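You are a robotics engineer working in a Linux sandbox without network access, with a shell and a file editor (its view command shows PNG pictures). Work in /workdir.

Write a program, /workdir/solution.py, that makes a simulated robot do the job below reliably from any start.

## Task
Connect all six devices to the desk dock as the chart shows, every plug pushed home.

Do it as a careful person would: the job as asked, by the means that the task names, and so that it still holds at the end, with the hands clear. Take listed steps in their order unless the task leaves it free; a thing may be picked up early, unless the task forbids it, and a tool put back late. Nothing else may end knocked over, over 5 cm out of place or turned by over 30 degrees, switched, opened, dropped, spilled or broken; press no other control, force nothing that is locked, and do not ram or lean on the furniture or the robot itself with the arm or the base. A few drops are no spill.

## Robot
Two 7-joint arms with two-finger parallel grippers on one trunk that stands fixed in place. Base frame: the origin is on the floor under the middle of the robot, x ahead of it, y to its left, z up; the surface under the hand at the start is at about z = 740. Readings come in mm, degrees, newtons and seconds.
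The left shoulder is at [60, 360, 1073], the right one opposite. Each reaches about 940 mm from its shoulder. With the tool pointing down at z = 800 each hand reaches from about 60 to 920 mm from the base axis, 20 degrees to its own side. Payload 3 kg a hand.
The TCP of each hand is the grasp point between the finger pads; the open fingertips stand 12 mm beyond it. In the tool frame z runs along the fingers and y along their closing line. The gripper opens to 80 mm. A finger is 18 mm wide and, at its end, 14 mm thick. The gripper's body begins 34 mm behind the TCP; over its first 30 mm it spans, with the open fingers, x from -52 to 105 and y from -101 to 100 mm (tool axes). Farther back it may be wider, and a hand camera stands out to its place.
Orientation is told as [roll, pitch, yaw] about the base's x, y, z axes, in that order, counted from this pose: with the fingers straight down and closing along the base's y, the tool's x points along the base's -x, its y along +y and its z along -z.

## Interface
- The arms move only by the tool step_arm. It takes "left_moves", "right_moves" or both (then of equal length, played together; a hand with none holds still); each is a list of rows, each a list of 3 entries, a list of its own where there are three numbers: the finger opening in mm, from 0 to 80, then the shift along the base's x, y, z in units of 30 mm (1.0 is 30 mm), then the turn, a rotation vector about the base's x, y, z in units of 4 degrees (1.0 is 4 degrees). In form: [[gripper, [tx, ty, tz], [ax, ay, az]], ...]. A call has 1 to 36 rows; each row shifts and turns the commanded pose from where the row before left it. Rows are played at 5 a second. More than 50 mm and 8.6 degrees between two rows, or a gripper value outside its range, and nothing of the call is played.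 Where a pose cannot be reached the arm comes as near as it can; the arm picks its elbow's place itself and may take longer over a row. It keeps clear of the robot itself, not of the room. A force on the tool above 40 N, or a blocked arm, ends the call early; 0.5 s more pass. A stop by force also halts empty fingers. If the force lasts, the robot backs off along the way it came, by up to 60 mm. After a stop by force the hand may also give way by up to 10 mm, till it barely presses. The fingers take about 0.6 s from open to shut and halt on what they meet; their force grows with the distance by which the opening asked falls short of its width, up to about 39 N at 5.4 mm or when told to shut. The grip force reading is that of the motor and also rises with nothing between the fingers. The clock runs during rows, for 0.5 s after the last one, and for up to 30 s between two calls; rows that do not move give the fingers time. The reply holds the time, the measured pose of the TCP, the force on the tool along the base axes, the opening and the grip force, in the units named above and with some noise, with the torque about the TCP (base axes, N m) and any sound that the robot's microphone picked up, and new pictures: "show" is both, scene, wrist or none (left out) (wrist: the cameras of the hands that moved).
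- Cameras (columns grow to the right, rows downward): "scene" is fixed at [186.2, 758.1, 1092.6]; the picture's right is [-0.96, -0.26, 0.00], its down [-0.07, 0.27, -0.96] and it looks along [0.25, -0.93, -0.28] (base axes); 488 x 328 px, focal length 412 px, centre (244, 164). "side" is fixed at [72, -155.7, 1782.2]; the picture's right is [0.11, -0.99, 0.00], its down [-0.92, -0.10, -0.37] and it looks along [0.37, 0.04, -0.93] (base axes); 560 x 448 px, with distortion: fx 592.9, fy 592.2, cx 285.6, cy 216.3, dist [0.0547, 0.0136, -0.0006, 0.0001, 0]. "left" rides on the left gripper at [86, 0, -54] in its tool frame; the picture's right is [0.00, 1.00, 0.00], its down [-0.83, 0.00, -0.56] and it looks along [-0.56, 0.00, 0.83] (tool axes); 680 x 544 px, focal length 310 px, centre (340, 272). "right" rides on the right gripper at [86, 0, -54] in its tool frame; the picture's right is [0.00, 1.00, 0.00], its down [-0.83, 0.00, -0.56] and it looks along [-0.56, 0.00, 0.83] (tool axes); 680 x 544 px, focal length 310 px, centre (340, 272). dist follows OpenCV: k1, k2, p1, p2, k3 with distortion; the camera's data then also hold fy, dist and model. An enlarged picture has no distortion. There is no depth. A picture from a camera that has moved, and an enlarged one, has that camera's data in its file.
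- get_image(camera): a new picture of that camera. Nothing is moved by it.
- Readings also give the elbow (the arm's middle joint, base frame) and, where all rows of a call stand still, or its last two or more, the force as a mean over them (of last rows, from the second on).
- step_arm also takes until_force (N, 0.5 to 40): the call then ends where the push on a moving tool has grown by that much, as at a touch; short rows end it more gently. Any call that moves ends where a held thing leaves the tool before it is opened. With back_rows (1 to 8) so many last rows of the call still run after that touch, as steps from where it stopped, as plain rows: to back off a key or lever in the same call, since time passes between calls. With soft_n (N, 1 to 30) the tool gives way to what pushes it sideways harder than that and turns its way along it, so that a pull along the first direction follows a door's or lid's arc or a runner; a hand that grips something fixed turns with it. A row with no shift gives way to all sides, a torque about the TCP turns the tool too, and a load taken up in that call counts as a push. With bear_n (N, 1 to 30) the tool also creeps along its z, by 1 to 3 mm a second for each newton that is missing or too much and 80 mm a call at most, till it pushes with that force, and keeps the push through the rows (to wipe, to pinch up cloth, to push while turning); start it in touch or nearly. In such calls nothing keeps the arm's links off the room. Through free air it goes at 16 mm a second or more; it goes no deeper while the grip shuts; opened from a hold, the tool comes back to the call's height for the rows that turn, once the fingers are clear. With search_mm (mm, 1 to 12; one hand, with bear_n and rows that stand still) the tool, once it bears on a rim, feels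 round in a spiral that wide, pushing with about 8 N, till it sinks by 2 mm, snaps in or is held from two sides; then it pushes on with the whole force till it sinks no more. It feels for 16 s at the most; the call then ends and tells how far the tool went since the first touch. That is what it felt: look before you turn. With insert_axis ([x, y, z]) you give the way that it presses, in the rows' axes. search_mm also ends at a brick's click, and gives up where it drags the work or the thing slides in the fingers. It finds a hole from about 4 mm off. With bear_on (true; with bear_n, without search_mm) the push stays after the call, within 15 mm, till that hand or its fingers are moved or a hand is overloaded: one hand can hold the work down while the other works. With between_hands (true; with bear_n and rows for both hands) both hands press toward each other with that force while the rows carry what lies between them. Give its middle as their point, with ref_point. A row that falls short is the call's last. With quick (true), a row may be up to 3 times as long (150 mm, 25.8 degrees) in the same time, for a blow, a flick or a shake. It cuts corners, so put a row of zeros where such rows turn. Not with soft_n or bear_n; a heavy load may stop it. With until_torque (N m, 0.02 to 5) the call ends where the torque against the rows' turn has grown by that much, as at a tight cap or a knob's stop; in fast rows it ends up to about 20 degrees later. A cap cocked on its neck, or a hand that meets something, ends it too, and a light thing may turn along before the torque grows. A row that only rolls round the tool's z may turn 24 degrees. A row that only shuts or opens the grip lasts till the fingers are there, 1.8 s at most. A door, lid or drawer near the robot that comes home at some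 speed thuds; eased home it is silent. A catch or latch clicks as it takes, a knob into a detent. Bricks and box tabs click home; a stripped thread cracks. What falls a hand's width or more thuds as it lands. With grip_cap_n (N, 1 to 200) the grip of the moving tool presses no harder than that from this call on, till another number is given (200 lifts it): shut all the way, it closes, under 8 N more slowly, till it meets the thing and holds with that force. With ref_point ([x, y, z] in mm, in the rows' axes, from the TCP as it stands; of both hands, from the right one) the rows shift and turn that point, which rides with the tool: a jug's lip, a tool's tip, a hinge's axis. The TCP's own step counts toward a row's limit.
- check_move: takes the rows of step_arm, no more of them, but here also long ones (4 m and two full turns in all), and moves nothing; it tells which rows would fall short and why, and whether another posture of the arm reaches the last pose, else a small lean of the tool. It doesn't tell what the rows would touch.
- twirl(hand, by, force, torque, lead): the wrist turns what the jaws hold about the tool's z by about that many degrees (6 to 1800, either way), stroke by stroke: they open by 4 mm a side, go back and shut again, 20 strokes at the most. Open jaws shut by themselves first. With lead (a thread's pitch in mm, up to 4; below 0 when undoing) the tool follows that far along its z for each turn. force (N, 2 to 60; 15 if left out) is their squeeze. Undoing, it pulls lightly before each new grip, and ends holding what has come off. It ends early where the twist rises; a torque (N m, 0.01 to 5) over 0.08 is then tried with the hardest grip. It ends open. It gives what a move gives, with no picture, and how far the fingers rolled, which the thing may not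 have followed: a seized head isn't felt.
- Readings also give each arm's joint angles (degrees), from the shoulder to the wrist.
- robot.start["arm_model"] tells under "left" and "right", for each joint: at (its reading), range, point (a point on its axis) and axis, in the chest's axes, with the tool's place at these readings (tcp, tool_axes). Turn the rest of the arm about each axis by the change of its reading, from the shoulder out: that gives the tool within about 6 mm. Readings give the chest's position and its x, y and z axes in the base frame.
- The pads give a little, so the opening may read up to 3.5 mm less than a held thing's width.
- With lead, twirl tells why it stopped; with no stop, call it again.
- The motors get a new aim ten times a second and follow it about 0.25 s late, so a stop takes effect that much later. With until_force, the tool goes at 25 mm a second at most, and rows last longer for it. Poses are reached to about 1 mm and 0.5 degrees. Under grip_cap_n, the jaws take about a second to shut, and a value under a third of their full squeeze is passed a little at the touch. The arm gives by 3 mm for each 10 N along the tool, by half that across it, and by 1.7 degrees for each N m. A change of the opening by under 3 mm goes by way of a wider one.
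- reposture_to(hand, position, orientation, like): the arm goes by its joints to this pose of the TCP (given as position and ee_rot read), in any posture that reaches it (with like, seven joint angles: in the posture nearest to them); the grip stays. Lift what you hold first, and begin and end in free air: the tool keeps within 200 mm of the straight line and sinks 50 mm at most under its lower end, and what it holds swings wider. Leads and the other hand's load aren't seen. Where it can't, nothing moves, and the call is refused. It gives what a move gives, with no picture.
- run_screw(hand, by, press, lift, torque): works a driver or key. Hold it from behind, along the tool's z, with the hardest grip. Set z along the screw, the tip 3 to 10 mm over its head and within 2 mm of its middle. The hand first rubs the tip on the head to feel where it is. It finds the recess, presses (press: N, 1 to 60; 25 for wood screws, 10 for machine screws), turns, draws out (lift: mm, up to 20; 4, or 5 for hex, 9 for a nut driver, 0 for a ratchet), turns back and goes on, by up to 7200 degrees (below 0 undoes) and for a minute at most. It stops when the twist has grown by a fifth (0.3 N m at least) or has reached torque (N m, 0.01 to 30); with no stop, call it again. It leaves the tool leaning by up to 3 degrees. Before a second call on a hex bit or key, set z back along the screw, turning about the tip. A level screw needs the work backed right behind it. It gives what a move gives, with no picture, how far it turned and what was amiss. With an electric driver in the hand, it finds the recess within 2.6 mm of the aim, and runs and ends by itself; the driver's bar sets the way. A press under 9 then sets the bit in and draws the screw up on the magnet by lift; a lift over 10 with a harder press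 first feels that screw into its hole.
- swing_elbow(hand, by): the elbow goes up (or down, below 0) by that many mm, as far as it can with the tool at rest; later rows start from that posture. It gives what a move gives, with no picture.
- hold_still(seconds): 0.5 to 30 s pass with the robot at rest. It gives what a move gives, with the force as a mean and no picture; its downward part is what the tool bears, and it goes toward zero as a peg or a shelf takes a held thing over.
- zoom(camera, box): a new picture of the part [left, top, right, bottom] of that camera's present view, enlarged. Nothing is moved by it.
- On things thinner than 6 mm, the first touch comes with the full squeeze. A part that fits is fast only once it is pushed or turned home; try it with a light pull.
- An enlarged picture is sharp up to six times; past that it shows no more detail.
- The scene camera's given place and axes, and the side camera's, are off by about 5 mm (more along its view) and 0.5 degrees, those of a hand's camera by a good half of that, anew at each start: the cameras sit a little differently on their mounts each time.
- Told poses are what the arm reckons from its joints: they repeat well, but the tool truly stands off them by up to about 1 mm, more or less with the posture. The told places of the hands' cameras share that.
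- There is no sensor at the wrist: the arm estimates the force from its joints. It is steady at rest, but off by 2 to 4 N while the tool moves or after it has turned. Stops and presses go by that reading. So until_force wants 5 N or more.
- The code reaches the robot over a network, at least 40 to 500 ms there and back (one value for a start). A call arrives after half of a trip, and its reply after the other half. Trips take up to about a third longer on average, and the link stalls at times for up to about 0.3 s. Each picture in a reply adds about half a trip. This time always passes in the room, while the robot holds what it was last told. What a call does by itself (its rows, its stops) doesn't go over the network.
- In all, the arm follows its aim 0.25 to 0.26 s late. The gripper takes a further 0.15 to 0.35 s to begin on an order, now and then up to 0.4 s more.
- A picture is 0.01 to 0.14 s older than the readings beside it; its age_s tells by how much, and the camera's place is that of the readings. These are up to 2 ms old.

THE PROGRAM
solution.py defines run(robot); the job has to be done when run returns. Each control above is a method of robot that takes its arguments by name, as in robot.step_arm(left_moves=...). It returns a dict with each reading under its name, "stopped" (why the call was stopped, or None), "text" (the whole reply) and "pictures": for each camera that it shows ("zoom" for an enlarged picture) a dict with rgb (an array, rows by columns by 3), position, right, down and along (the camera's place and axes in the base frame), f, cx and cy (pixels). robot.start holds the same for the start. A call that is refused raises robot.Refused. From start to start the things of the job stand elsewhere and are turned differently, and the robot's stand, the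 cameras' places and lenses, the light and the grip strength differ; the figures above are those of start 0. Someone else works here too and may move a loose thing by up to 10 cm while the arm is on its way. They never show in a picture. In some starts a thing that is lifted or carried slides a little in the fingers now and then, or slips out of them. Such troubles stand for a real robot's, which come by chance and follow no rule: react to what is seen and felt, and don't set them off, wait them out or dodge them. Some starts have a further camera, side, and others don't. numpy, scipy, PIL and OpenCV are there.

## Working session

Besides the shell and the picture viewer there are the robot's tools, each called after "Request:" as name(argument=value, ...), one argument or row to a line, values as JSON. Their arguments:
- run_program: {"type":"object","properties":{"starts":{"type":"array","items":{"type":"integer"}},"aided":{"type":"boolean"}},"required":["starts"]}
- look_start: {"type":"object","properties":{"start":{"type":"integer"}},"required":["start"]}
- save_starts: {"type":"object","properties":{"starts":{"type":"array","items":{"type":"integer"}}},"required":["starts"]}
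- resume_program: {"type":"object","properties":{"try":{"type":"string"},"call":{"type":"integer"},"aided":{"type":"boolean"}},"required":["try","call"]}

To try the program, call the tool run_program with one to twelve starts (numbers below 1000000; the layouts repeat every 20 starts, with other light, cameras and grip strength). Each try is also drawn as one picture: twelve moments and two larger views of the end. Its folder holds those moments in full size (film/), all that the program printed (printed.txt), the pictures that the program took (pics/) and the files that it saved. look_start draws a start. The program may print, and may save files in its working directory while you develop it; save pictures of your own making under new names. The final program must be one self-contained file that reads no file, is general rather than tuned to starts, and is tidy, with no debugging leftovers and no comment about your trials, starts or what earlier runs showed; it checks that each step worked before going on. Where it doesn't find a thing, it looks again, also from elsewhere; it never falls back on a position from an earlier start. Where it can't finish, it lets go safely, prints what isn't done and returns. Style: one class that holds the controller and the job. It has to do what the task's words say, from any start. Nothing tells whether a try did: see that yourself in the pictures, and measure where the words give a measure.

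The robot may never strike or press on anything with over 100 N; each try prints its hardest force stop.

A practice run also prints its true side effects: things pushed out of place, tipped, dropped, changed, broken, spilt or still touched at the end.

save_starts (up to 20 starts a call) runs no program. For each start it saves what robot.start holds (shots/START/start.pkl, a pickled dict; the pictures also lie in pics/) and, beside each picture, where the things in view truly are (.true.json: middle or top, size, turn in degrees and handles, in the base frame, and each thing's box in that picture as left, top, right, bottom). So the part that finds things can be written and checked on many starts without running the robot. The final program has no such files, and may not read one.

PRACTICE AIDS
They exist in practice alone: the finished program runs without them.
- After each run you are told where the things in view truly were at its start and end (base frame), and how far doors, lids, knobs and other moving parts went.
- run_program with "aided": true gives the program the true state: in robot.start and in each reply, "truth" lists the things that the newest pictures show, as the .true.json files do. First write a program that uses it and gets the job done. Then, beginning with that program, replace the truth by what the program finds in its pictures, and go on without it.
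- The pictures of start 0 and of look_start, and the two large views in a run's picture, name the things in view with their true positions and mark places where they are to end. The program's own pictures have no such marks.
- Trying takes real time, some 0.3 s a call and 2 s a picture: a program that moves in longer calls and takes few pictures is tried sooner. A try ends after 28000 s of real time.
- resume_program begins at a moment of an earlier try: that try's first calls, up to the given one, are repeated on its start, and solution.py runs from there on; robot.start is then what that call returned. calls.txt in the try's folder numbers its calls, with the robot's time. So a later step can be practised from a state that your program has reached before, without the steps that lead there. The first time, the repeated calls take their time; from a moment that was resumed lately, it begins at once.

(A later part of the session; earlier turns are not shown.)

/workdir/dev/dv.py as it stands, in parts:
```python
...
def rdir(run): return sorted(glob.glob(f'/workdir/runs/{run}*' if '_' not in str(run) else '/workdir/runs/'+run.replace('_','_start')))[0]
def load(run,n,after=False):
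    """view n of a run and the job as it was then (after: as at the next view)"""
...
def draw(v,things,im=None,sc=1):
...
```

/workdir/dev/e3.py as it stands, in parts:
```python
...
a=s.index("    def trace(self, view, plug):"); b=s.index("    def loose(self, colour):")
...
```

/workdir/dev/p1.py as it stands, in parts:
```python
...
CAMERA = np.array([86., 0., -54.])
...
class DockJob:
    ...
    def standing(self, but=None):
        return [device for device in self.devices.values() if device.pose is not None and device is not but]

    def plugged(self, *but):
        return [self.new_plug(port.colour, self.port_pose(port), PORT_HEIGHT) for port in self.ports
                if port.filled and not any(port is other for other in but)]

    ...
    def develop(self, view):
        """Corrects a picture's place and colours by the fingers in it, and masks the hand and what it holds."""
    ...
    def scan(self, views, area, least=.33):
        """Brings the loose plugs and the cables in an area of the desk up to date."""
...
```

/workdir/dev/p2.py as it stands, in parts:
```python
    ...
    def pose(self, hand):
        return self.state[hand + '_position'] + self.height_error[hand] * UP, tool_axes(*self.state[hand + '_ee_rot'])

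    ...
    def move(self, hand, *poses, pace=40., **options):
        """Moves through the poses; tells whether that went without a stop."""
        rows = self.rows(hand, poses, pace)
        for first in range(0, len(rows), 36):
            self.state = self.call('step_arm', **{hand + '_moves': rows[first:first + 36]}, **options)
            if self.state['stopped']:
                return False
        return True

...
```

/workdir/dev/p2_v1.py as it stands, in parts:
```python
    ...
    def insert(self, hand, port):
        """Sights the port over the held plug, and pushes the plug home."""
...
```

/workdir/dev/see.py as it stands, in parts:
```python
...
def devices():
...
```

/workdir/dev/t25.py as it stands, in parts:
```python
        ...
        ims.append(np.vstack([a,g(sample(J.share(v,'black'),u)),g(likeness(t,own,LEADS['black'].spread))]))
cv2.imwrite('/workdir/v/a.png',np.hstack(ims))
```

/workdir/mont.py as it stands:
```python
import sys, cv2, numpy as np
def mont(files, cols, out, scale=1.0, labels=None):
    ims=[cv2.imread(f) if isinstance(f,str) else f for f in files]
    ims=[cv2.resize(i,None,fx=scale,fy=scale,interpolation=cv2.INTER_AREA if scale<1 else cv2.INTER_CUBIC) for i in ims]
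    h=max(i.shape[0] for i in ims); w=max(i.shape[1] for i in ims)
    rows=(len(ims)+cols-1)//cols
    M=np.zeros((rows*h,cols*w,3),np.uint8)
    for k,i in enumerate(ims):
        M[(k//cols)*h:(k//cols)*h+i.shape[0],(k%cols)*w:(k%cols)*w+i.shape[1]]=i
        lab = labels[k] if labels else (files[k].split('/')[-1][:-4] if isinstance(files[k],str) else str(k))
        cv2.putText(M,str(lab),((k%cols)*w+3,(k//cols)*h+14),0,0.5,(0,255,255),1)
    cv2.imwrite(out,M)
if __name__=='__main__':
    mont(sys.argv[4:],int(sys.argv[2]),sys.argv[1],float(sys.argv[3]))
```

Request:
run_program(
  starts=[245,241,242,243,244,248,250,254,255,256,251,246],
)

```text
start 245: the program ran to its end; ended at 1175 s after 595 calls; force stops 3, the hardest at 42 N; side effects: none; picture: runs/040_start245/film.png
truly, at the start (base frame, mm): yellow lead middle [410.0, 133.0, 743.0]; yellow plug middle [527.0, -58.0, 747.0], turned -93.0 degrees; yellow plug middle [543.0, 313.0, 747.0], turned -93.0 degrees; blue lead middle [333.0, 75.0, 742.0]; blue plug middle [397.0, -60.0, 745.0], turned -104.0 degrees; blue plug middle [452.0, 164.0, 745.0], turned -104.0 degrees; black lead middle [503.0, 96.0, 744.0]; black plug middle [538.0, 35.0, 745.0], turned -90.0 degrees; green lead middle [431.0, -208.0, 746.0]; green plug middle [502.0, -169.0, 746.0], turned -96.0 degrees; green plug middle [491.0, -264.0, 746.0], turned -99.0 degrees; red lead middle [388.0, -233.0, 743.0]; red plug middle [468.0, -109.0, 745.0], turned -83.0 degrees; red plug middle [493.0, -334.0, 746.0], turned -82.0 degrees; white lead middle [467.0, -318.0, 742.0]; white plug middle [551.0, -110.0, 745.0], turned -81.0 degrees
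truly, at the end (base frame, mm): yellow lead middle [477.0, 150.0, 748.0]; yellow plug middle [595.0, -44.0, 767.0], turned -90.0 degrees; yellow plug middle [595.0, 310.0, 768.0], turned -90.0 degrees; blue lead middle [489.0, 104.0, 753.0]; blue plug middle [593.0, -6.0, 768.0], turned -90.0 degrees; blue plug middle [578.0, 219.0, 768.0], turned -90.0 degrees; black lead middle [524.0, 84.0, 751.0]; black plug middle [593.0, 33.0, 768.0], turned -90.0 degrees; green lead middle [531.0, -198.0, 763.0]; green plug middle [596.0, -157.0, 768.0], turned -90.0 degrees; green plug middle [600.0, -239.0, 768.0], turned -90.0 degrees; red lead middle [504.0, -230.0, 757.0]; red plug middle [592.0, -119.0, 768.0], turned -90.0 degrees; red plug middle [602.0, -347.0, 768.0], turned -90.0 degrees; white lead middle [476.0, -269.0, 753.0]; white plug middle [593.0, -81.0, 767.0], turned -90.0 degrees
604 s: the red plug does not enter the port of the dock
808 s: the fingers do not get down to the desk beside the white lead
821 s: the fingers do not get down to the desk beside the white lead
824 s: the white plug is out of reach of the fingers
839 s: the fingers do not get down to the desk beside the white lead
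852 s: the fingers do not get down to the desk beside the white lead
869 s: the fingers do not get down to the desk beside the white lead
904 s: the fingers did not close on the white plug alone

start 241: the program ran to its end; ended at 720 s after 356 calls; force stops 0; side effects: none; picture: runs/040_start241/film.png
truly, at the start (base frame, mm): yellow lead middle [307.0, 144.0, 742.0]; yellow plug middle [443.0, -34.0, 747.0], turned -86.0 degrees; yellow plug middle [421.0, 336.0, 747.0], turned -87.0 degrees; blue lead middle [430.0, 151.0, 742.0]; blue plug middle [511.0, 38.0, 745.0], turned -83.0 degrees; blue plug middle [483.0, 267.0, 745.0], turned -83.0 degrees; black lead middle [388.0, 102.0, 744.0]; black plug middle [415.0, 36.0, 746.0], turned -98.0 degrees; green lead middle [418.0, -257.0, 743.0]; green plug middle [477.0, -202.0, 745.0], turned -82.0 degrees; green plug middle [490.0, -294.0, 745.0], turned -82.0 degrees; red lead middle [392.0, -251.0, 742.0]; red plug middle [513.0, -166.0, 745.0], turned -106.0 degrees; red plug middle [449.0, -388.0, 745.0], turned -106.0 degrees; white lead middle [318.0, -281.0, 742.0]; white plug middle [410.0, -77.0, 745.0], turned -81.0 degrees
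truly, at the end (base frame, mm): yellow lead middle [414.0, 134.0, 749.0]; yellow plug middle [545.0, -41.0, 768.0], turned -90.0 degrees; yellow plug middle [545.0, 314.0, 768.0], turned -90.0 degrees; blue lead middle [459.0, 121.0, 753.0]; blue plug middle [543.0, -3.0, 768.0], turned -90.0 degrees; blue plug middle [528.0, 234.0, 768.0], turned -90.0 degrees; black lead middle [466.0, 77.0, 752.0]; black plug middle [543.0, 35.0, 767.0], turned -90.0 degrees; green lead middle [482.0, -200.0, 764.0]; green plug middle [546.0, -155.0, 768.0], turned -90.0 degrees; green plug middle [550.0, -244.0, 768.0], turned -90.0 degrees; red lead middle [456.0, -234.0, 752.0]; red plug middle [542.0, -117.0, 768.0], turned -90.0 degrees; red plug middle [552.0, -349.0, 768.0], turned -90.0 degrees; white lead middle [413.0, -263.0, 749.0]; white plug middle [543.0, -79.0, 768.0], turned -90.0 degrees

start 242: the program ran to its end; ended at 555 s after 306 calls; force stops 0; side effects: none; picture: runs/040_start242/film.png
truly, at the start (base frame, mm): yellow lead middle [432.0, 244.0, 743.0]; yellow plug middle [571.0, 66.0, 747.0], turned -87.0 degrees; yellow plug middle [545.0, 436.0, 747.0], turned -86.0 degrees; blue lead middle [426.0, 237.0, 743.0]; blue plug middle [499.0, 107.0, 745.0], turned -100.0 degrees; blue plug middle [538.0, 335.0, 745.0], turned -102.0 degrees; black lead middle [542.0, 276.0, 744.0]; black plug middle [545.0, 205.0, 745.0], turned -118.0 degrees; green lead middle [457.0, -87.0, 746.0]; green plug middle [519.0, -41.0, 746.0], turned -89.0 degrees; green plug middle [528.0, -122.0, 746.0], turned -82.0 degrees; red lead middle [492.0, -129.0, 742.0]; red plug middle [584.0, -13.0, 745.0], turned -90.0 degrees; red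 plug middle [586.0, -244.0, 745.0], turned -89.0 degrees; white lead middle [391.0, -171.0, 742.0]; white plug middle [470.0, 39.0, 745.0], turned -77.0 degrees
truly, at the end (base frame, mm): yellow lead middle [529.0, 239.0, 749.0]; yellow plug middle [645.0, 59.0, 768.0], turned -90.0 degrees; yellow plug middle [645.0, 420.0, 768.0], turned -90.0 degrees; blue lead middle [543.0, 218.0, 754.0]; blue plug middle [643.0, 97.0, 768.0], turned -90.0 degrees; blue plug middle [628.0, 340.0, 768.0], turned -90.0 degrees; black lead middle [574.0, 204.0, 751.0]; black plug middle [643.0, 135.0, 768.0], turned -90.0 degrees; green lead middle [582.0, -103.0, 764.0]; green plug middle [645.0, -55.0, 768.0], turned -90.0 degrees; green plug middle [650.0, -149.0, 768.0], turned -90.0 degrees; red lead middle [556.0, -134.0, 752.0]; red plug middle [642.0, -17.0, 768.0], turned -90.0 degrees; red plug middle [652.0, -249.0, 768.0], turned -90.0 degrees; white lead middle [513.0, -161.0, 749.0]; white plug middle [643.0, 21.0, 768.0], turned -90.0 degrees

start 243: the program ran to its end; ended at 550 s after 342 calls; force stops 0; side effects: none; picture: runs/040_start243/film.png
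truly, at the start (base frame, mm): yellow lead middle [354.0, 84.0, 742.0]; yellow plug middle [474.0, -105.0, 747.0], turned -92.0 degrees; yellow plug middle [484.0, 266.0, 747.0], turned -92.0 degrees; blue lead middle [444.0, 63.0, 742.0]; blue plug middle [538.0, -53.0, 745.0], turned -90.0 degrees; blue plug middle [538.0, 178.0, 745.0], turned -90.0 degrees; black lead middle [494.0, 38.0, 744.0]; black plug middle [533.0, -21.0, 745.0], turned -86.0 degrees; green lead middle [471.0, -244.0, 743.0]; green plug middle [546.0, -213.0, 745.0], turned -102.0 degrees; green plug middle [527.0, -303.0, 745.0], turned -102.0 degrees; red lead middle [414.0, -271.0, 742.0]; red plug middle [515.0, -163.0, 745.0], turned -94.0 degrees; red plug middle [498.0, -393.0, 745.0], turned -94.0 degrees; white lead middle [414.0, -315.0, 742.0]; white plug middle [538.0, -129.0, 745.0], turned -90.0 degrees
truly, at the end (base frame, mm): yellow lead middle [464.0, 79.0, 749.0]; yellow plug middle [595.0, -95.0, 768.0], turned -90.0 degrees; yellow plug middle [595.0, 259.0, 768.0], turned -90.0 degrees; blue lead middle [491.0, 51.0, 753.0]; blue plug middle [593.0, -57.0, 768.0], turned -90.0 degrees; blue plug middle [578.0, 164.0, 768.0], turned -90.0 degrees; black lead middle [518.0, 28.0, 751.0]; black plug middle [593.0, -19.0, 767.0], turned -90.0 degrees; green lead middle [533.0, -260.0, 764.0]; green plug middle [596.0, -209.0, 768.0], turned -90.0 degrees; green plug middle [600.0, -310.0, 768.0], turned -90.0 degrees; red lead middle [506.0, -290.0, 751.0]; red plug middle [591.0, -171.0, 767.0], turned -90.0 degrees; red plug middle [602.0, -406.0, 768.0], turned -90.0 degrees; white lead middle [462.0, -316.0, 749.0]; white plug middle [593.0, -133.0, 768.0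], turned -90.0 degrees

start 244: the program ran to its end; ended at 547 s after 319 calls; force stops 0; side effects: none; picture: runs/040_start244/film.png
truly, at the start (base frame, mm): yellow lead middle [335.0, 135.0, 742.0]; yellow plug middle [466.0, -48.0, 747.0], turned -89.0 degrees; yellow plug middle [458.0, 323.0, 747.0], turned -89.0 degrees; blue lead middle [338.0, 106.0, 742.0]; blue plug middle [448.0, 5.0, 745.0], turned -82.0 degrees; blue plug middle [414.0, 234.0, 745.0], turned -83.0 degrees; black lead middle [409.0, 141.0, 744.0]; black plug middle [429.0, 73.0, 745.0], turned -104.0 degrees; green lead middle [375.0, -222.0, 743.0]; green plug middle [431.0, -164.0, 745.0], turned -78.0 degrees; green plug middle [449.0, -254.0, 745.0], turned -78.0 degrees; red lead middle [338.0, -213.0, 742.0]; red plug middle [456.0, -122.0, 745.0], turned -104.0 degrees; red plug middle [402.0, -347.0, 745.0], turned -104.0 degrees; white lead middle [307.0, -290.0, 742.0]; white plug middle [381.0, -79.0, 745.0], turned -76.0 degrees
truly, at the end (base frame, mm): yellow lead middle [417.0, 140.0, 749.0]; yellow plug middle [545.0, -41.0, 768.0], turned -90.0 degrees; yellow plug middle [545.0, 327.0, 768.0], turned -90.0 degrees; blue lead middle [442.0, 110.0, 753.0]; blue plug middle [543.0, -3.0, 768.0], turned -90.0 degrees; blue plug middle [528.0, 230.0, 768.0], turned -90.0 degrees; black lead middle [467.0, 90.0, 751.0]; black plug middle [543.0, 35.0, 768.0], turned -90.0 degrees; green lead middle [483.0, -205.0, 763.0]; green plug middle [546.0, -155.0, 768.0], turned -90.0 degrees; green plug middle [550.0, -253.0, 768.0], turned -90.0 degrees; red lead middle [456.0, -235.0, 752.0]; red plug middle [542.0, -117.0, 768.0],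 turned -90.0 degrees; red plug middle [552.0, -351.0, 768.0], turned -90.0 degrees; white lead middle [412.0, -263.0, 749.0]; white plug middle [543.0, -79.0, 768.0], turned -90.0 degrees

start 248: the program ran to its end; ended at 515 s after 325 calls; force stops 0; side effects: none; picture: runs/040_start248/film.png
truly, at the start (base frame, mm): yellow lead middle [273.0, 162.0, 739.0]; yellow plug middle [420.0, -7.0, 747.0], turned -83.0 degrees; yellow plug middle [375.0, 362.0, 747.0], turned -83.0 degrees; blue lead middle [347.0, 177.0, 742.0]; blue plug middle [447.0, 67.0, 745.0], turned -87.0 degrees; blue plug middle [436.0, 297.0, 745.0], turned -87.0 degrees; black lead middle [434.0, 166.0, 744.0]; black plug middle [467.0, 104.0, 745.0], turned -92.0 degrees; green lead middle [391.0, -187.0, 743.0]; green plug middle [457.0, -144.0, 745.0], turned -91.0 degrees; green plug middle [456.0, -214.0, 745.0], turned -73.0 degrees; red lead middle [389.0, -186.0, 742.0]; red plug middle [479.0, -72.0, 745.0], turned -90.0 degrees; red plug middle [486.0, -301.0, 745.0], turned -93.0 degrees; white lead middle [362.0, -209.0, 742.0]; white plug middle [498.0, -31.0, 745.0], turned -94.0 degrees
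truly, at the end (base frame, mm): yellow lead middle [418.0, 191.0, 749.0]; yellow plug middle [545.0, 9.0, 768.0], turned -90.0 degrees; yellow plug middle [545.0, 379.0, 768.0], turned -90.0 degrees; blue lead middle [441.0, 158.0, 753.0]; blue plug middle [543.0, 47.0, 768.0], turned -90.0 degrees; blue plug middle [528.0, 277.0, 768.0], turned -90.0 degrees; black lead middle [465.0, 137.0, 750.0]; black plug middle [543.0, 85.0, 768.0], turned -90.0 degrees; green lead middle [481.0, -146.0, 764.0]; green plug middle [545.0, -105.0, 768.0], turned -90.0 degrees; green plug middle [550.0, -185.0, 768.0], turned -90.0 degrees; red lead middle [455.0, -184.0, 752.0]; red plug middle [542.0, -67.0, 768.0], turned -90.0 degrees; red plug middle [552.0, -298.0, 768.0], turned -90.0 degrees; white lead middle [412.0, -207.0, 749.0]; white plug middle [543.0, -29.0, 768.0], turned -90.0 degrees

start 250: the program ran to its end; ended at 654 s after 332 calls; force stops 0; side effects: none; picture: runs/040_start250/film.png
truly, at the start (base frame, mm): yellow lead middle [406.0, 95.0, 742.0]; yellow plug middle [581.0, -44.0, 747.0], turned -72.0 degrees; yellow plug middle [469.0, 309.0, 747.0], turned -72.0 degrees; blue lead middle [441.0, 126.0, 742.0]; blue plug middle [537.0, 12.0, 745.0], turned -89.0 degrees; blue plug middle [534.0, 243.0, 745.0], turned -89.0 degrees; black lead middle [504.0, 129.0, 744.0]; black plug middle [526.0, 62.0, 745.0], turned -102.0 degrees; green lead middle [523.0, -262.0, 743.0]; green plug middle [572.0, -199.0, 745.0], turned -72.0 degrees; green plug middle [600.0, -286.0, 745.0], turned -72.0 degrees; red lead middle [488.0, -212.0, 742.0]; red plug middle [612.0, -130.0, 745.0], turned -108.0 degrees; red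 plug middle [542.0, -350.0, 745.0], turned -108.0 degrees; white lead middle [416.0, -273.0, 742.0]; white plug middle [549.0, -93.0, 745.0], turned -93.0 degrees
truly, at the end (base frame, mm): yellow lead middle [520.0, 146.0, 748.0]; yellow plug middle [645.0, -41.0, 768.0], turned -90.0 degrees; yellow plug middle [645.0, 340.0, 768.0], turned -90.0 degrees; blue lead middle [544.0, 116.0, 752.0]; blue plug middle [643.0, -3.0, 768.0], turned -90.0 degrees; blue plug middle [627.0, 240.0, 768.0], turned -89.0 degrees; black lead middle [566.0, 85.0, 753.0]; black plug middle [643.0, 35.0, 768.0], turned -89.0 degrees; green lead middle [581.0, -198.0, 764.0]; green plug middle [646.0, -155.0, 768.0], turned -90.0 degrees; green plug middle [650.0, -239.0, 768.0], turned -90.0 degrees; red lead middle [553.0, -226.0, 752.0]; red plug middle [642.0, -117.0, 768.0], turned -90.0 degrees; red plug middle [652.0, -334.0, 768.0], turned -90.0 degrees; white lead middle [513.0, -262.0, 749.0]; white plug middle [643.0, -79.0, 768.0], turned -90.0 degrees

start 254: the program ran to its end; ended at 658 s after 338 calls; force stops 2, the hardest at 40 N; side effects: none; picture: runs/040_start254/film.png
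truly, at the start (base frame, mm): yellow lead middle [349.0, 266.0, 742.0]; yellow plug middle [417.0, 53.0, 747.0], turned -106.0 degrees; yellow plug middle [522.0, 408.0, 747.0], turned -107.0 degrees; blue lead middle [403.0, 206.0, 742.0]; blue plug middle [508.0, 99.0, 745.0], turned -85.0 degrees; blue plug middle [486.0, 329.0, 745.0], turned -85.0 degrees; black lead middle [451.0, 208.0, 744.0]; black plug middle [481.0, 143.0, 745.0], turned -95.0 degrees; green lead middle [466.0, -127.0, 743.0]; green plug middle [537.0, -87.0, 745.0], turned -95.0 degrees; green plug middle [528.0, -179.0, 745.0], turned -95.0 degrees; red lead middle [412.0, -136.0, 742.0]; red plug middle [495.0, -14.0, 745.0], turned -87.0 degrees; red plug middle [514.0, -241.0, 745.0], turned -83.0 degrees; white lead middle [411.0, -168.0, 742.0]; white plug middle [533.0, 21.0, 745.0], turned -89.0 degrees
truly, at the end (base frame, mm): yellow lead middle [466.0, 234.0, 749.0]; yellow plug middle [595.0, 52.0, 768.0], turned -90.0 degrees; yellow plug middle [595.0, 415.0, 768.0], turned -90.0 degrees; blue lead middle [492.0, 204.0, 753.0]; blue plug middle [593.0, 90.0, 768.0], turned -90.0 degrees; blue plug middle [578.0, 331.0, 768.0], turned -90.0 degrees; black lead middle [516.0, 176.0, 751.0]; black plug middle [593.0, 128.0, 768.0], turned -90.0 degrees; green lead middle [531.0, -106.0, 764.0]; green plug middle [595.0, -62.0, 768.0], turned -90.0 degrees; green plug middle [600.0, -149.0, 768.0], turned -90.0 degrees; red lead middle [504.0, -136.0, 752.0]; red plug middle [592.0, -24.0, 768.0], turned -90.0 degrees; red plug middle [602.0, -246.0, 768.0], turned -90.0 degrees; white lead middle [458.0, -162.0, 748.0]; white plug middle [593.0, 14.0, 768.0], turned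 -90.0 degrees

start 255: the program ran to its end; ended at 838 s after 465 calls; force stops 1, the hardest at 40 N; side effects: none; picture: runs/040_start255/film.png
truly, at the start (base frame, mm): yellow lead middle [465.0, 45.0, 742.0]; yellow plug middle [590.0, -141.0, 747.0], turned -90.0 degrees; yellow plug middle [590.0, 230.0, 747.0], turned -90.0 degrees; blue lead middle [494.0, 13.0, 742.0]; blue plug middle [588.0, -103.0, 745.0], turned -90.0 degrees; blue plug middle [588.0, 128.0, 745.0], turned -90.0 degrees; black lead middle [523.0, -9.0, 744.0]; black plug middle [563.0, -68.0, 745.0], turned -86.0 degrees; green lead middle [506.0, -334.0, 743.0]; green plug middle [579.0, -301.0, 745.0], turned -100.0 degrees; green plug middle [563.0, -391.0, 745.0], turned -100.0 degrees; red lead middle [482.0, -332.0, 742.0]; red plug middle [570.0, -213.0, 745.0], turned -88.0 degrees; red plug middle [579.0, -444.0, 745.0], turned -88.0 degrees; white lead middle [451.0, -359.0, 742.0]; white plug middle [579.0, -175.0, 745.0], turned -91.0 degrees
truly, at the end (base frame, mm): yellow lead middle [520.0, 53.0, 748.0]; yellow plug middle [645.0, -134.0, 768.0], turned -90.0 degrees; yellow plug middle [645.0, 246.0, 767.0], turned -90.0 degrees; blue lead middle [542.0, 18.0, 752.0]; blue plug middle [643.0, -96.0, 768.0], turned -90.0 degrees; blue plug middle [627.0, 139.0, 768.0], turned -89.0 degrees; black lead middle [566.0, -13.0, 753.0]; black plug middle [643.0, -58.0, 768.0], turned -90.0 degrees; green lead middle [582.0, -292.0, 763.0]; green plug middle [646.0, -248.0, 768.0], turned -90.0 degrees; green plug middle [651.0, -338.0, 768.0], turned -90.0 degrees; red lead middle [554.0, -322.0, 752.0]; red plug middle [642.0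, -210.0, 768.0], turned -90.0 degrees; red plug middle [652.0, -432.0, 768.0], turned -90.0 degrees; white lead middle [510.0, -351.0, 749.0]; white plug middle [643.0, -172.0, 768.0], turned -90.0 degrees
566 s: the left hand falls short
633 s: the left hand falls short
707 s: the left hand falls short
748 s: the left hand falls short
823 s: the left hand falls short
Not made sure of: that the yellow plug is home in the dock.

start 256: the program ran to its end; ended at 1027 s after 578 calls; force stops 0; side effects: none; picture: runs/040_start256/film.png
truly, at the start (base frame, mm): yellow lead middle [370.0, 75.0, 736.0]; yellow plug middle [499.0, -108.0, 747.0], turned -89.0 degrees; yellow plug middle [492.0, 263.0, 747.0], turned -89.0 degrees; blue lead middle [516.0, 110.0, 742.0]; blue plug middle [614.0, -2.0, 745.0], turned -87.0 degrees; blue plug middle [606.0, 229.0, 745.0], turned -88.0 degrees; black lead middle [523.0, 82.0, 746.0]; black plug middle [546.0, 13.0, 746.0], turned -102.0 degrees; green lead middle [520.0, -276.0, 743.0]; green plug middle [588.0, -233.0, 745.0], turned -92.0 degrees; green plug middle [584.0, -325.0, 745.0], turned -92.0 degrees; red lead middle [453.0, -277.0, 742.0]; red plug middle [546.0, -162.0, 745.0], turned -90.0 degrees; red plug middle [545.0, -393.0, 745.0], turned -90.0 degrees; white lead middle [456.0, -317.0, 742.0]; white plug middle [576.0, -128.0, 745.0], turned -89.0 degrees
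truly, at the end (base frame, mm): yellow lead middle [517.0, 91.0, 748.0]; yellow plug middle [645.0, -91.0, 768.0], turned -90.0 degrees; yellow plug middle [645.0, 266.0, 768.0], turned -90.0 degrees; blue lead middle [527.0, 189.0, 757.0]; blue plug middle [625.0, 152.0, 767.0], turned -82.0 degrees; blue plug middle [598.0, 166.0, 745.0], turned -156.0 degrees; black lead middle [570.0, 40.0, 750.0]; black plug middle [643.0, -15.0, 767.0], turned -90.0 degrees; green lead middle [582.0, -254.0, 764.0]; green plug middle [646.0, -205.0, 768.0], turned -90.0 degrees; green plug middle [650.0, -302.0, 768.0], turned -90.0 degrees; red lead middle [555.0, -283.0, 752.0]; red plug middle [642.0, -167.0, 768.0], turned -90.0 degrees; red plug middle [652.0, -397.0, 768.0], turned -90.0 degrees; white lead middle [510.0, -311.0, 749.0]; white plug middle [643.0, -129.0, 767.0], turned -90.0 degrees
485 s: the blue lead is out of reach of the fingers
489 s: the blue lead is out of reach of the fingers
496 s: the blue lead is out of reach of the fingers
499 s: the blue lead is out of reach of the fingers
502 s: the blue plug is out of reach of the fingers
506 s: the blue lead is out of reach of the fingers
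509 s: the blue lead is out of reach of the fingers
516 s: the blue lead is out of reach of the fingers
519 s: the blue lead is out of reach of the fingers
522 s: the blue plug is out of reach of the fingers
527 s: the blue lead is out of reach of the fingers
530 s: the blue lead is out of reach of the fingers
538 s: the blue lead is out of reach of the fingers
541 s: the blue lead is out of reach of the fingers
545 s: the blue plug is out of reach of the fingers
638 s: the yellow port of the router is not where it was
663 s: the fingers do not get down to the desk beside the blue lead
704 s: the fingers do not get down to the desk beside the blue lead
720 s: the fingers do not get down to the desk beside the blue lead
722 s: the blue plug is out of reach of the fingers
783 s: the fingers do not get down to the desk beside the blue lead
854 s: the fingers do not get down to the desk beside the blue lead
858 s: the blue plug is out of reach of the fingers
Not done: the blue plug in the dock.

start 251: the program ran to its end; ended at 741 s after 425 calls; force stops 0; side effects: none; picture: runs/040_start251/film.png
truly, at the start (base frame, mm): yellow lead middle [351.0, 149.0, 742.0]; yellow plug middle [480.0, -35.0, 747.0], turned -89.0 degrees; yellow plug middle [474.0, 336.0, 747.0], turned -89.0 degrees; blue lead middle [380.0, 112.0, 742.0]; blue plug middle [476.0, -3.0, 745.0], turned -91.0 degrees; blue plug middle [475.0, 228.0, 745.0], turned -89.0 degrees; black lead middle [405.0, 113.0, 744.0]; black plug middle [431.0, 46.0, 745.0], turned -99.0 degrees; green lead middle [421.0, -199.0, 743.0]; green plug middle [490.0, -157.0, 745.0], turned -94.0 degrees; green plug middle [484.0, -249.0, 745.0], turned -94.0 degrees; red lead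 middle [350.0, -237.0, 742.0]; red plug middle [413.0, -103.0, 745.0], turned -76.0 degrees; red plug middle [467.0, -328.0, 745.0], turned -76.0 degrees; white lead middle [339.0, -292.0, 743.0]; white plug middle [496.0, -115.0, 745.0], turned -98.0 degrees
truly, at the end (base frame, mm): yellow lead middle [421.0, 136.0, 748.0]; yellow plug middle [545.0, -50.0, 768.0], turned -90.0 degrees; yellow plug middle [545.0, 322.0, 768.0], turned -90.0 degrees; blue lead middle [440.0, 95.0, 752.0]; blue plug middle [543.0, -12.0, 767.0], turned -90.0 degrees; blue plug middle [528.0, 207.0, 768.0], turned -90.0 degrees; black lead middle [466.0, 74.0, 752.0]; black plug middle [543.0, 26.0, 768.0], turned -90.0 degrees; green lead middle [482.0, -214.0, 764.0]; green plug middle [546.0, -164.0, 768.0], turned -90.0 degrees; green plug middle [550.0, -262.0, 768.0], turned -90.0 degrees; red lead middle [455.0, -239.0, 752.0]; red plug middle [542.0, -126.0, 768.0], turned -90.0 degrees; red plug middle [552.0, -358.0, 768.0], turned -90.0 degrees; white lead middle [409.0, -293.0, 750.0]; white plug middle [543.0, -88.0, 767.0], turned -89.0 degrees
560 s: the fingers did not close on the white plug alone

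start 246: the program ran to its end; ended at 617 s after 386 calls; force stops 2, the hardest at 40 N; side effects: none; picture: runs/040_start246/film.png
truly, at the start (base frame, mm): yellow lead middle [350.0, 183.0, 742.0]; yellow plug middle [480.0, 0.0, 747.0], turned -89.0 degrees; yellow plug middle [472.0, 371.0, 747.0], turned -89.0 degrees; blue lead middle [373.0, 135.0, 742.0]; blue plug middle [498.0, 52.0, 745.0], turned -73.0 degrees; blue plug middle [429.0, 273.0, 745.0], turned -73.0 degrees; black lead middle [421.0, 157.0, 744.0]; black plug middle [457.0, 97.0, 745.0], turned -89.0 degrees; green lead middle [373.0, -149.0, 743.0]; green plug middle [449.0, -123.0, 745.0], turned -106.0 degrees; green plug middle [425.0, -211.0, 745.0], turned -106.0 degrees; red lead middle [342.0, -200.0, 743.0]; red plug middle [422.0, -85.0, 746.0], turned -90.0 degrees; red plug middle [449.0, -308.0, 745.0], turned -89.0 degrees; white lead middle [357.0, -219.0, 743.0]; white plug middle [499.0, -45.0, 745.0], turned -95.0 degrees
truly, at the end (base frame, mm): yellow lead middle [416.0, 194.0, 749.0]; yellow plug middle [545.0, 15.0, 768.0], turned -90.0 degrees; yellow plug middle [545.0, 380.0, 768.0], turned -90.0 degrees; blue lead middle [440.0, 160.0, 752.0]; blue plug middle [543.0, 53.0, 768.0], turned -90.0 degrees; blue plug middle [528.0, 272.0, 768.0], turned -90.0 degrees; black lead middle [467.0, 141.0, 751.0]; black plug middle [543.0, 91.0, 768.0], turned -90.0 degrees; green lead middle [482.0, -145.0, 763.0]; green plug middle [546.0, -99.0, 768.0], turned -90.0 degrees; green plug middle [550.0, -192.0, 768.0], turned -90.0 degrees; red lead middle [454.0, -180.0, 754.0]; red plug middle [542.0, -61.0, 768.0], turned -90.0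 degrees; red plug middle [552.0, -293.0, 768.0], turned -90.0 degrees; white lead middle [430.0, -207.0, 750.0]; white plug middle [543.0, -23.0, 768.0], turned -90.0 degrees
214 s: the right hand falls short
```

```bash
cd /workdir/runs; ls 040_start256 040_start256/pics | head -20; ls 040_start256/pics | wc -l; awk '$2>380 && $2<530' 040_start256/calls.txt | tr '\n' ';' | sed 's/step_arm/s/g'; cat 040_start256/pics/$(ls 040_start256/pics | grep json | sed -n 30p) | head -30
```

```text
040_start256:
calls.txt
film
film.png
pics
printed.txt
solution.py

040_start256/pics:
000_left.json
000_left.png
000_right.json
000_right.png
000_scene.json
000_scene.png
000_side.json
000_side.png
002_left.json
002_left.png
003_right.json
298
205 382.1 s s;206 382.4 s get_image;207 385.9 s s;208 387.1 s s;209 389.0 s s;210 391.5 s s;211 393.1 s s;212 394.9 s s;213 395.2 s zoom;214 396.4 s s;215 397.6 s s;216 397.8 s zoom;217 399.9 s s;218 402.4 s s;219 403.6 s s;220 405.9 s s;221 407.8 s s;222 410.3 s s;223 410.5 s zoom;224 412.8 s s;225 416.2 s reposture_to;226 418.9 s reposture_to;227 421.9 s s;228 422.1 s get_image;229 426.8 s s;230 427.0 s get_image;231 429.7 s s;232 430.9 s s;233 432.0 s s;234 433.1 s s;235 435.0 s s;236 437.5 s s;237 438.6 s s;238 441.3 s s;239 441.5 s zoom;240 443.2 s s;241 444.3 s s;242 445.9 s s;243 447.4 s s;244 449.3 s s;245 451.5 s s;246 451.7 s get_image;247 455.3 s s;248 456.6 s s;249 457.6 s s;250 459.6 s s;251 461.9 s s;252 463.0 s s;253 464.7 s s;254 464.9 s zoom;255 466.6 s s;256 467.8 s s;257 467.9 s zoom;258 470.0 s s;259 471.1 s s;260 473.6 s s;261 474.7 s s;262 477.3 s s;263 479.2 s s;264 481.4 s s;265 481.7 s zoom;266 484.6 s s;267 484.9 s get_image;268 489.0 s s;269 489.2 s get_image;270 492.1 s s;271 492.3 s get_image;272 495.6 s s;273 495.8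 s get_image;274 498.7 s s;275 498.9 s get_image;276 501.8 s s;277 502.1 s get_image;278 505.5 s s;279 505.7 s get_image;280 509.1 s s;281 509.2 s get_image;282 512.1 s s;283 512.4 s get_image;284 515.7 s s;285 515.9 s get_image;286 519.1 s s;287 519.3 s get_image;288 522.5 s s;289 522.7 s get_image;290 526.7 s s;291 526.9 s get_image;{"position": [493.1, -303.2, 977.3], "right": [-0.0057, 1.0, -0.0005], "down": [0.7663, 0.0047, 0.6425], "along": [0.6425, 0.0033, -0.7663], "f": 309.6, "cx": 340.0, "cy": 272.0, "age_s": 0.019}
```

View /workdir/runs/040_start256/film.png

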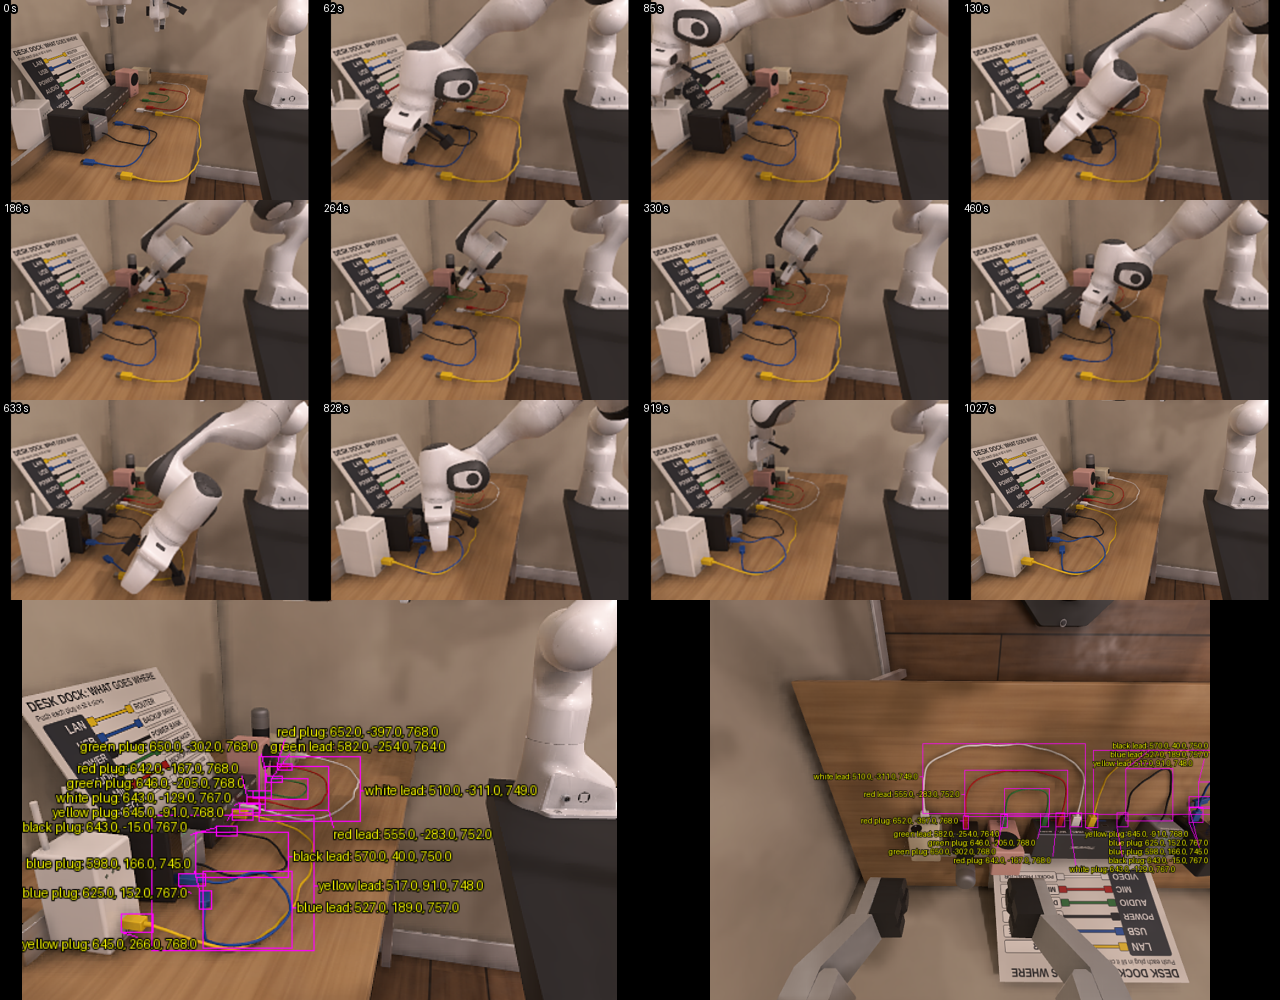

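```bash
cd /workdir; ls runs/040_start256/pics/*.png | sed 's/.*\///' | awk -F_ '$1>=225 && $1<=520' | tr '\n' ' '; cat > dev/pm.py <<'P'
# pm.py run cols scale n,n,... ; the program's own pictures
import sys,glob,cv2,numpy as np
sys.path.insert(0,'/workdir')
from mont import mont
R='/workdir/runs/'+sys.argv[1].replace('_','_start'); ims=[];L=[]
for n in sys.argv[4].split(','):
    f=sorted(glob.glob(f'{R}/pics/{int(n):03d}_*.png'))[0]
    im=cv2.resize(cv2.imread(f),(680,544)); ims.append(np.ascontiguousarray((255*(im/255.)**.7).astype(np.uint8)[::-1,::-1])); L.append(f.split('/')[-1])
mont(ims,int(sys.argv[2]),'/workdir/v/a.png',float(sys.argv[3]),L)
P
python dev/pm.py 040_256 3 .75 228,230,239,246,254,265,267,269,273
```

```text
226_zoom.png 229_zoom.png 238_zoom.png 240_right.png 248_zoom.png 251_zoom.png 258_zoom.png 264_left.png 266_left.png 276_zoom.png 283_left.png 292_zoom.png 295_zoom.png 303_zoom.png 306_left.png 308_left.png 310_left.png 312_left.png 314_left.png 316_left.png 318_left.png 320_left.png 323_left.png 325_left.png 327_left.png 329_left.png 331_left.png 333_left.png 335_left.png 337_left.png 340_left.png 342_left.png 344_left.png 354_zoom.png 362_zoom.png 364_left.png 371_zoom.png 375_zoom.png 382_zoom.png 384_left.png 394_zoom.png 401_left.png 403_left.png 410_left.png 421_left.png 423_left.png 425_left.png 433_left.png 440_left.png 442_left.png 447_left.png 449_left.png 459_zoom.png 467_zoom.png 469_left.png 477_left.png 487_left.png 489_left.png 491_left.png 502_left.png 504_left.png 511_left.png 513_zoom.png 515_zoom.png 517_left.png 519_left.png Traceback (most recent call last):
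  File "/workdir/dev/pm.py", line 7, in <module>
    f=sorted(glob.glob(f'{R}/pics/{int(n):03d}_*.png'))[0]
      ~~~~~~~~~~~~~~~~~~~~~~~~~~~~~~~~~~~~~~~~~~~~~~~~~^^^
IndexError: list index out of range
```

View /workdir/v/a.png

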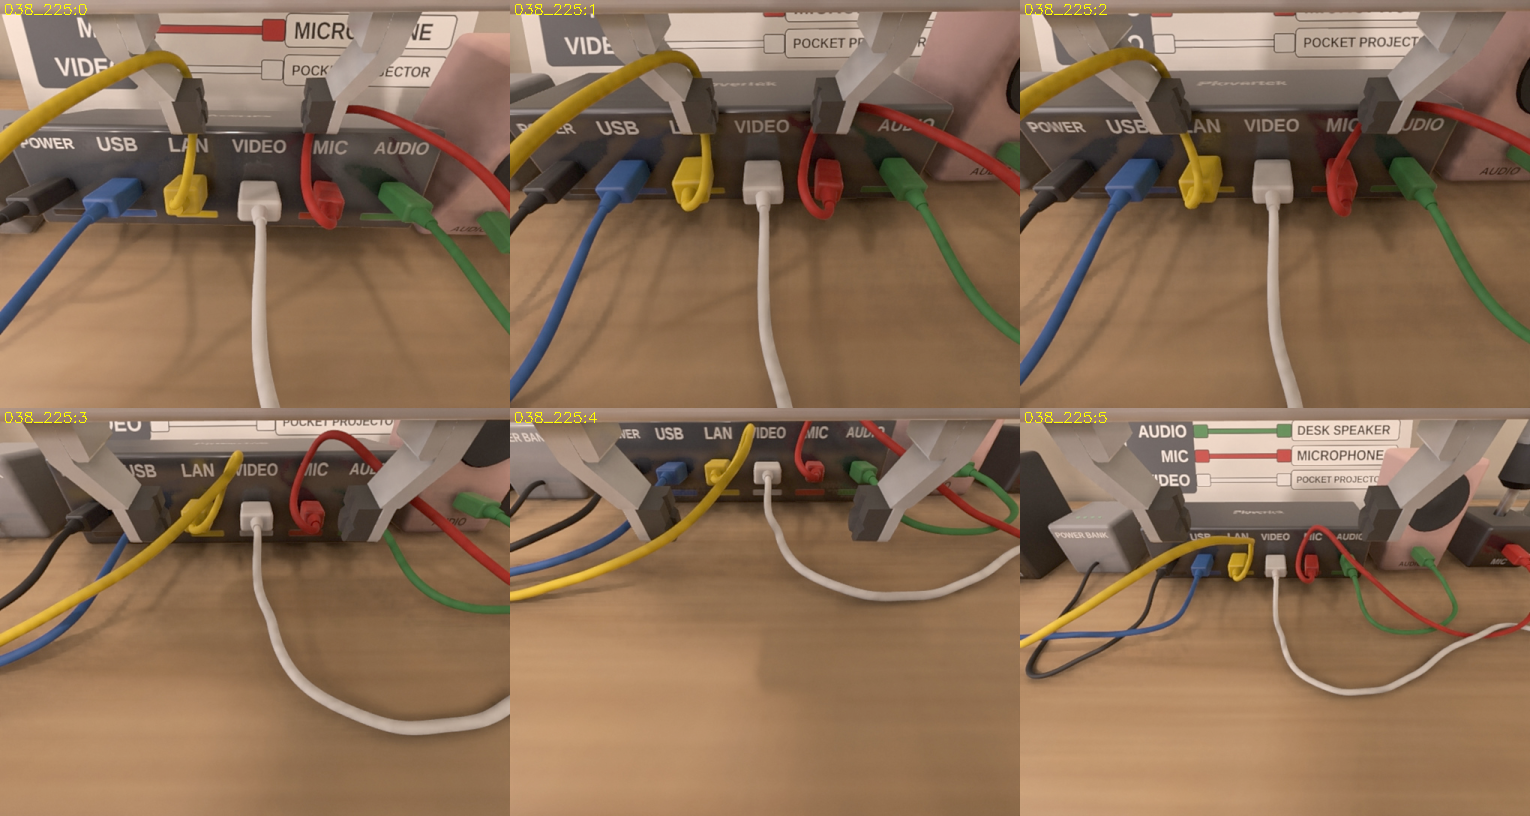

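```bash
cd /workdir; python dev/pm.py 040_256 4 .56 264,266,276,283,292,306,308,344,364,410,440,487
```

```text
(no output)
```

View /workdir/v/a.png

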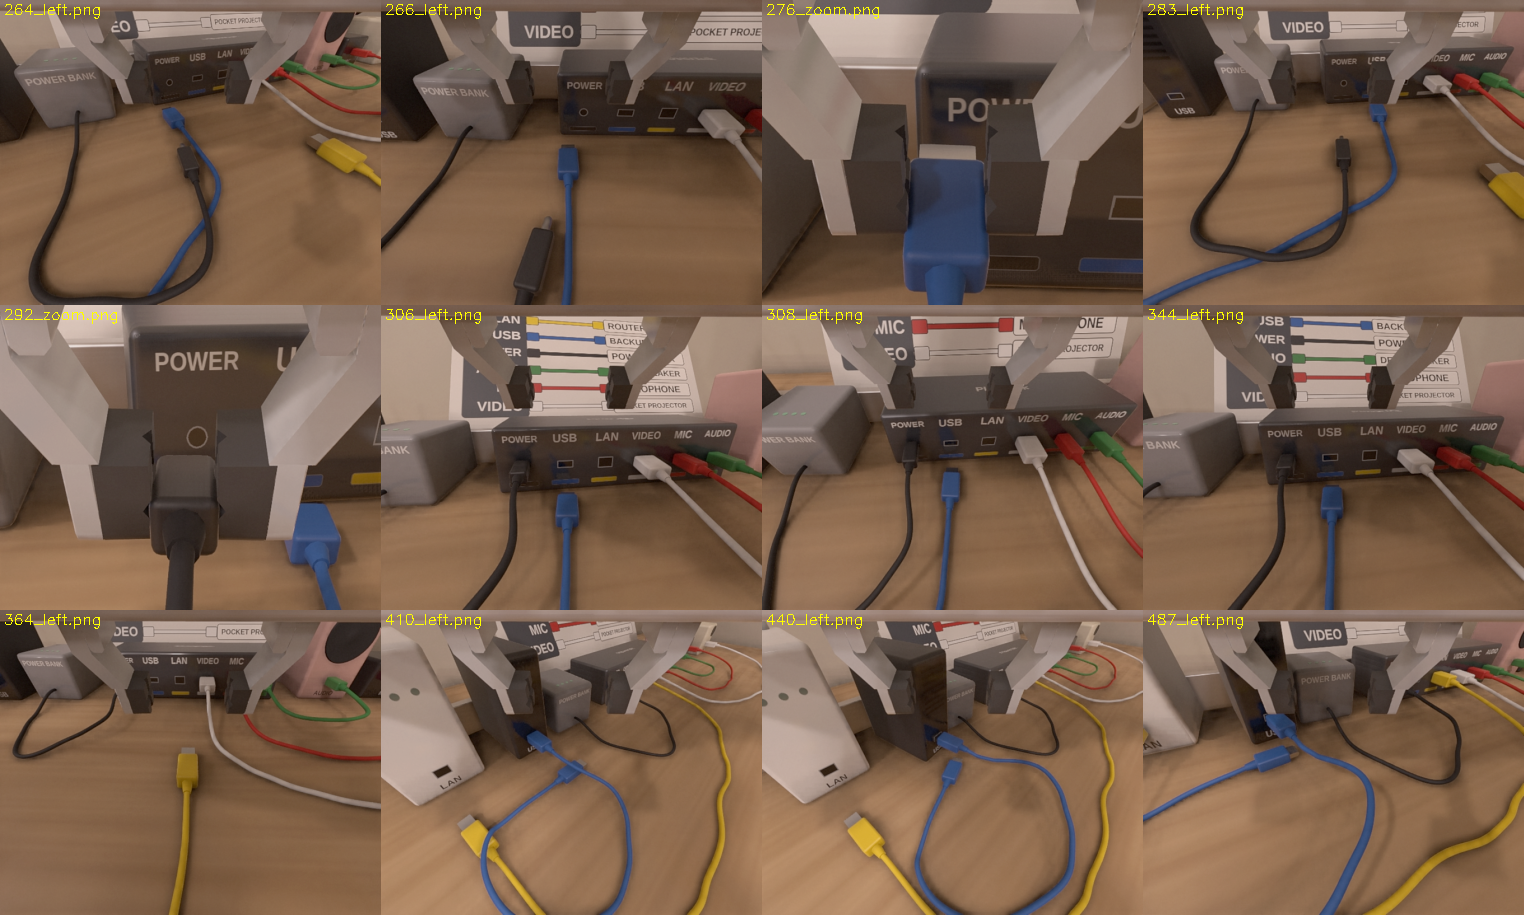

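```bash
cd /workdir/dev; cat >> dv.py <<'P'
import json
def pic(J,run,n,opening=44.):
    f=sorted(glob.glob(f'{rdir(run)}/pics/{n:03d}_*.png'))[0]; d=json.load(open(f[:-3]+'json'))
    u,_,vt=np.linalg.svd(np.array([d['right'],d['down'],d['along']],float)); A=u@vt
    C=np.array([[0,1,0],[-.827,0,-.563],[-.563,0,.827]]); u,_,vt=np.linalg.svd(A.T@C); R=u@vt
    eye=np.array(d['position'],float)
    return J.develop(Thing(hand='left' if 'left' in f else 'right',rgb=cv2.imread(f)[:,:,::-1].copy(),eye=eye,axes=A,f=d['f'],centre=np.array([d['cx'],d['cy']]),pose=(eye-R@CAMERA,R),opening=opening,load=None))
P
cat > t256.py <<'P'
from dv import *
J,_=load('036_236',52); J.mount={}; J.grey={}; J.loud=1
print({k:d.pose for k,d in J.devices.items()}, J.rail, J.middle)
ims=[]
for n in (264,266,283,306,308,310):
    for p in J.ports: p.filled=p.colour in('green','red','white') or (p.colour=='black' and n>300)
    v=pic(J,'040_256',n); J.plugs=[]
    print(n,v.pose[0].round()); J.scan([v],np.array([500,739,-200,120]),.42)
    ims.append(draw(v,J.standing()+J.plugs+J.plugged())[::-1,::-1].copy())
mont(ims,3,'/workdir/v/a.png',.75,list('abcdef'))
P
python t256.py
```

```text
{'dock': array([ 656.46, -109.85,    0.  ]), 'speaker': array([ 661.36, -303.2 ,    0.  ]), 'projector': array([ 647.16, -493.95,    0.  ]), 'drive': array([641.76, 169.2 ,   0.  ]), 'power bank': array([646.73,  89.33,  -4.05]), 'router': array([656.76, 274.2 ,   0.  ]), 'microphone': array([ 666.73, -398.55,    0.  ])} 738.4631477150001 -110.00000000000001
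264 [541.  11. 813.]
  cand black [559.   7. -12.]0.70 [559.   7. -12.]0.69 [562.   6. -10.]0.65
  cand blue [629.  -3.   2.]0.88 [631.  -3.   4.]0.86 [628.  -3.   2.]0.86 [624. -15. -30.]0.44 [612.  14. 121.]0.32
  cand yellow [ 511. -112.    2.]0.71 [ 511. -111.    2.]0.71 [ 505. -132.  -86.]0.42 [ 518. -125.  -38.]0.27 [494. -81. 108.]0.17
266 [612.  -5. 813.]
  cand black [557.   9. -10.]0.65 [541.  10. -28.]0.31
  cand blue [628.  -3.   2.]0.87 [626.  -3.   3.]0.83 [630.  -3.   2.]0.86
  cand yellow [551.  25. -11.]0.07 [556.  86.  98.]0.03 [538.  86. 100.]0.05 [634.  58.  14.]0.03 [592.  17. -67.]0.01
283 [541.  12. 814.]
  cand black [569.  -1.  -8.]0.73 [569.  -1.  -8.]0.71 [574.  -2.  -8.]0.62
  cand blue [636. -55.  -7.]0.68 [624. -55. -22.]0.42 [632. -62. -28.]0.55 [636. -55.  -8.]0.68
  cand yellow [ 511. -111.    2.]0.57 [ 505. -131.  -86.]0.51 [ 507. -113.  -40.]0.47 [ 518. -124.  -40.]0.40 [565.  87.  88.]0.02
306 [612. -52. 834.]
  cand blue [635. -53.  -8.]0.87 [634. -53.  -8.]0.84 [662. -60. -16.]0.33
  cand yellow [614.  68. 116.]0.07 [593. -56.  26.]0.05 [570.  28.  88.]0.05 [639.   2.   8.]0.05 [595.  54. 117.]0.05
308 [621. -52. 843.]
  cand blue [634. -54.  -8.]0.82 [634. -53.  -8.]0.80 [660. -60. -15.]0.42
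  cand yellow [619. -73.  68.]0.02 [638.  69.   2.]0.03 [642.  -1. -15.]0.03 [612. -60.  80.]0.04 [639.  84.  14.]0.06
310 [619. -50. 842.]
  cand blue [634. -53.  -8.]0.78 [660. -58.  -9.]0.54 [628. -54. -14.]0.43
  cand yellow [638.  57.  11.]0.03 [578. -16. -95.]0.04 [639.  43.  65.]0.02 [570.  31.   2.]0.05 [606.  84. 108.]0.04
```

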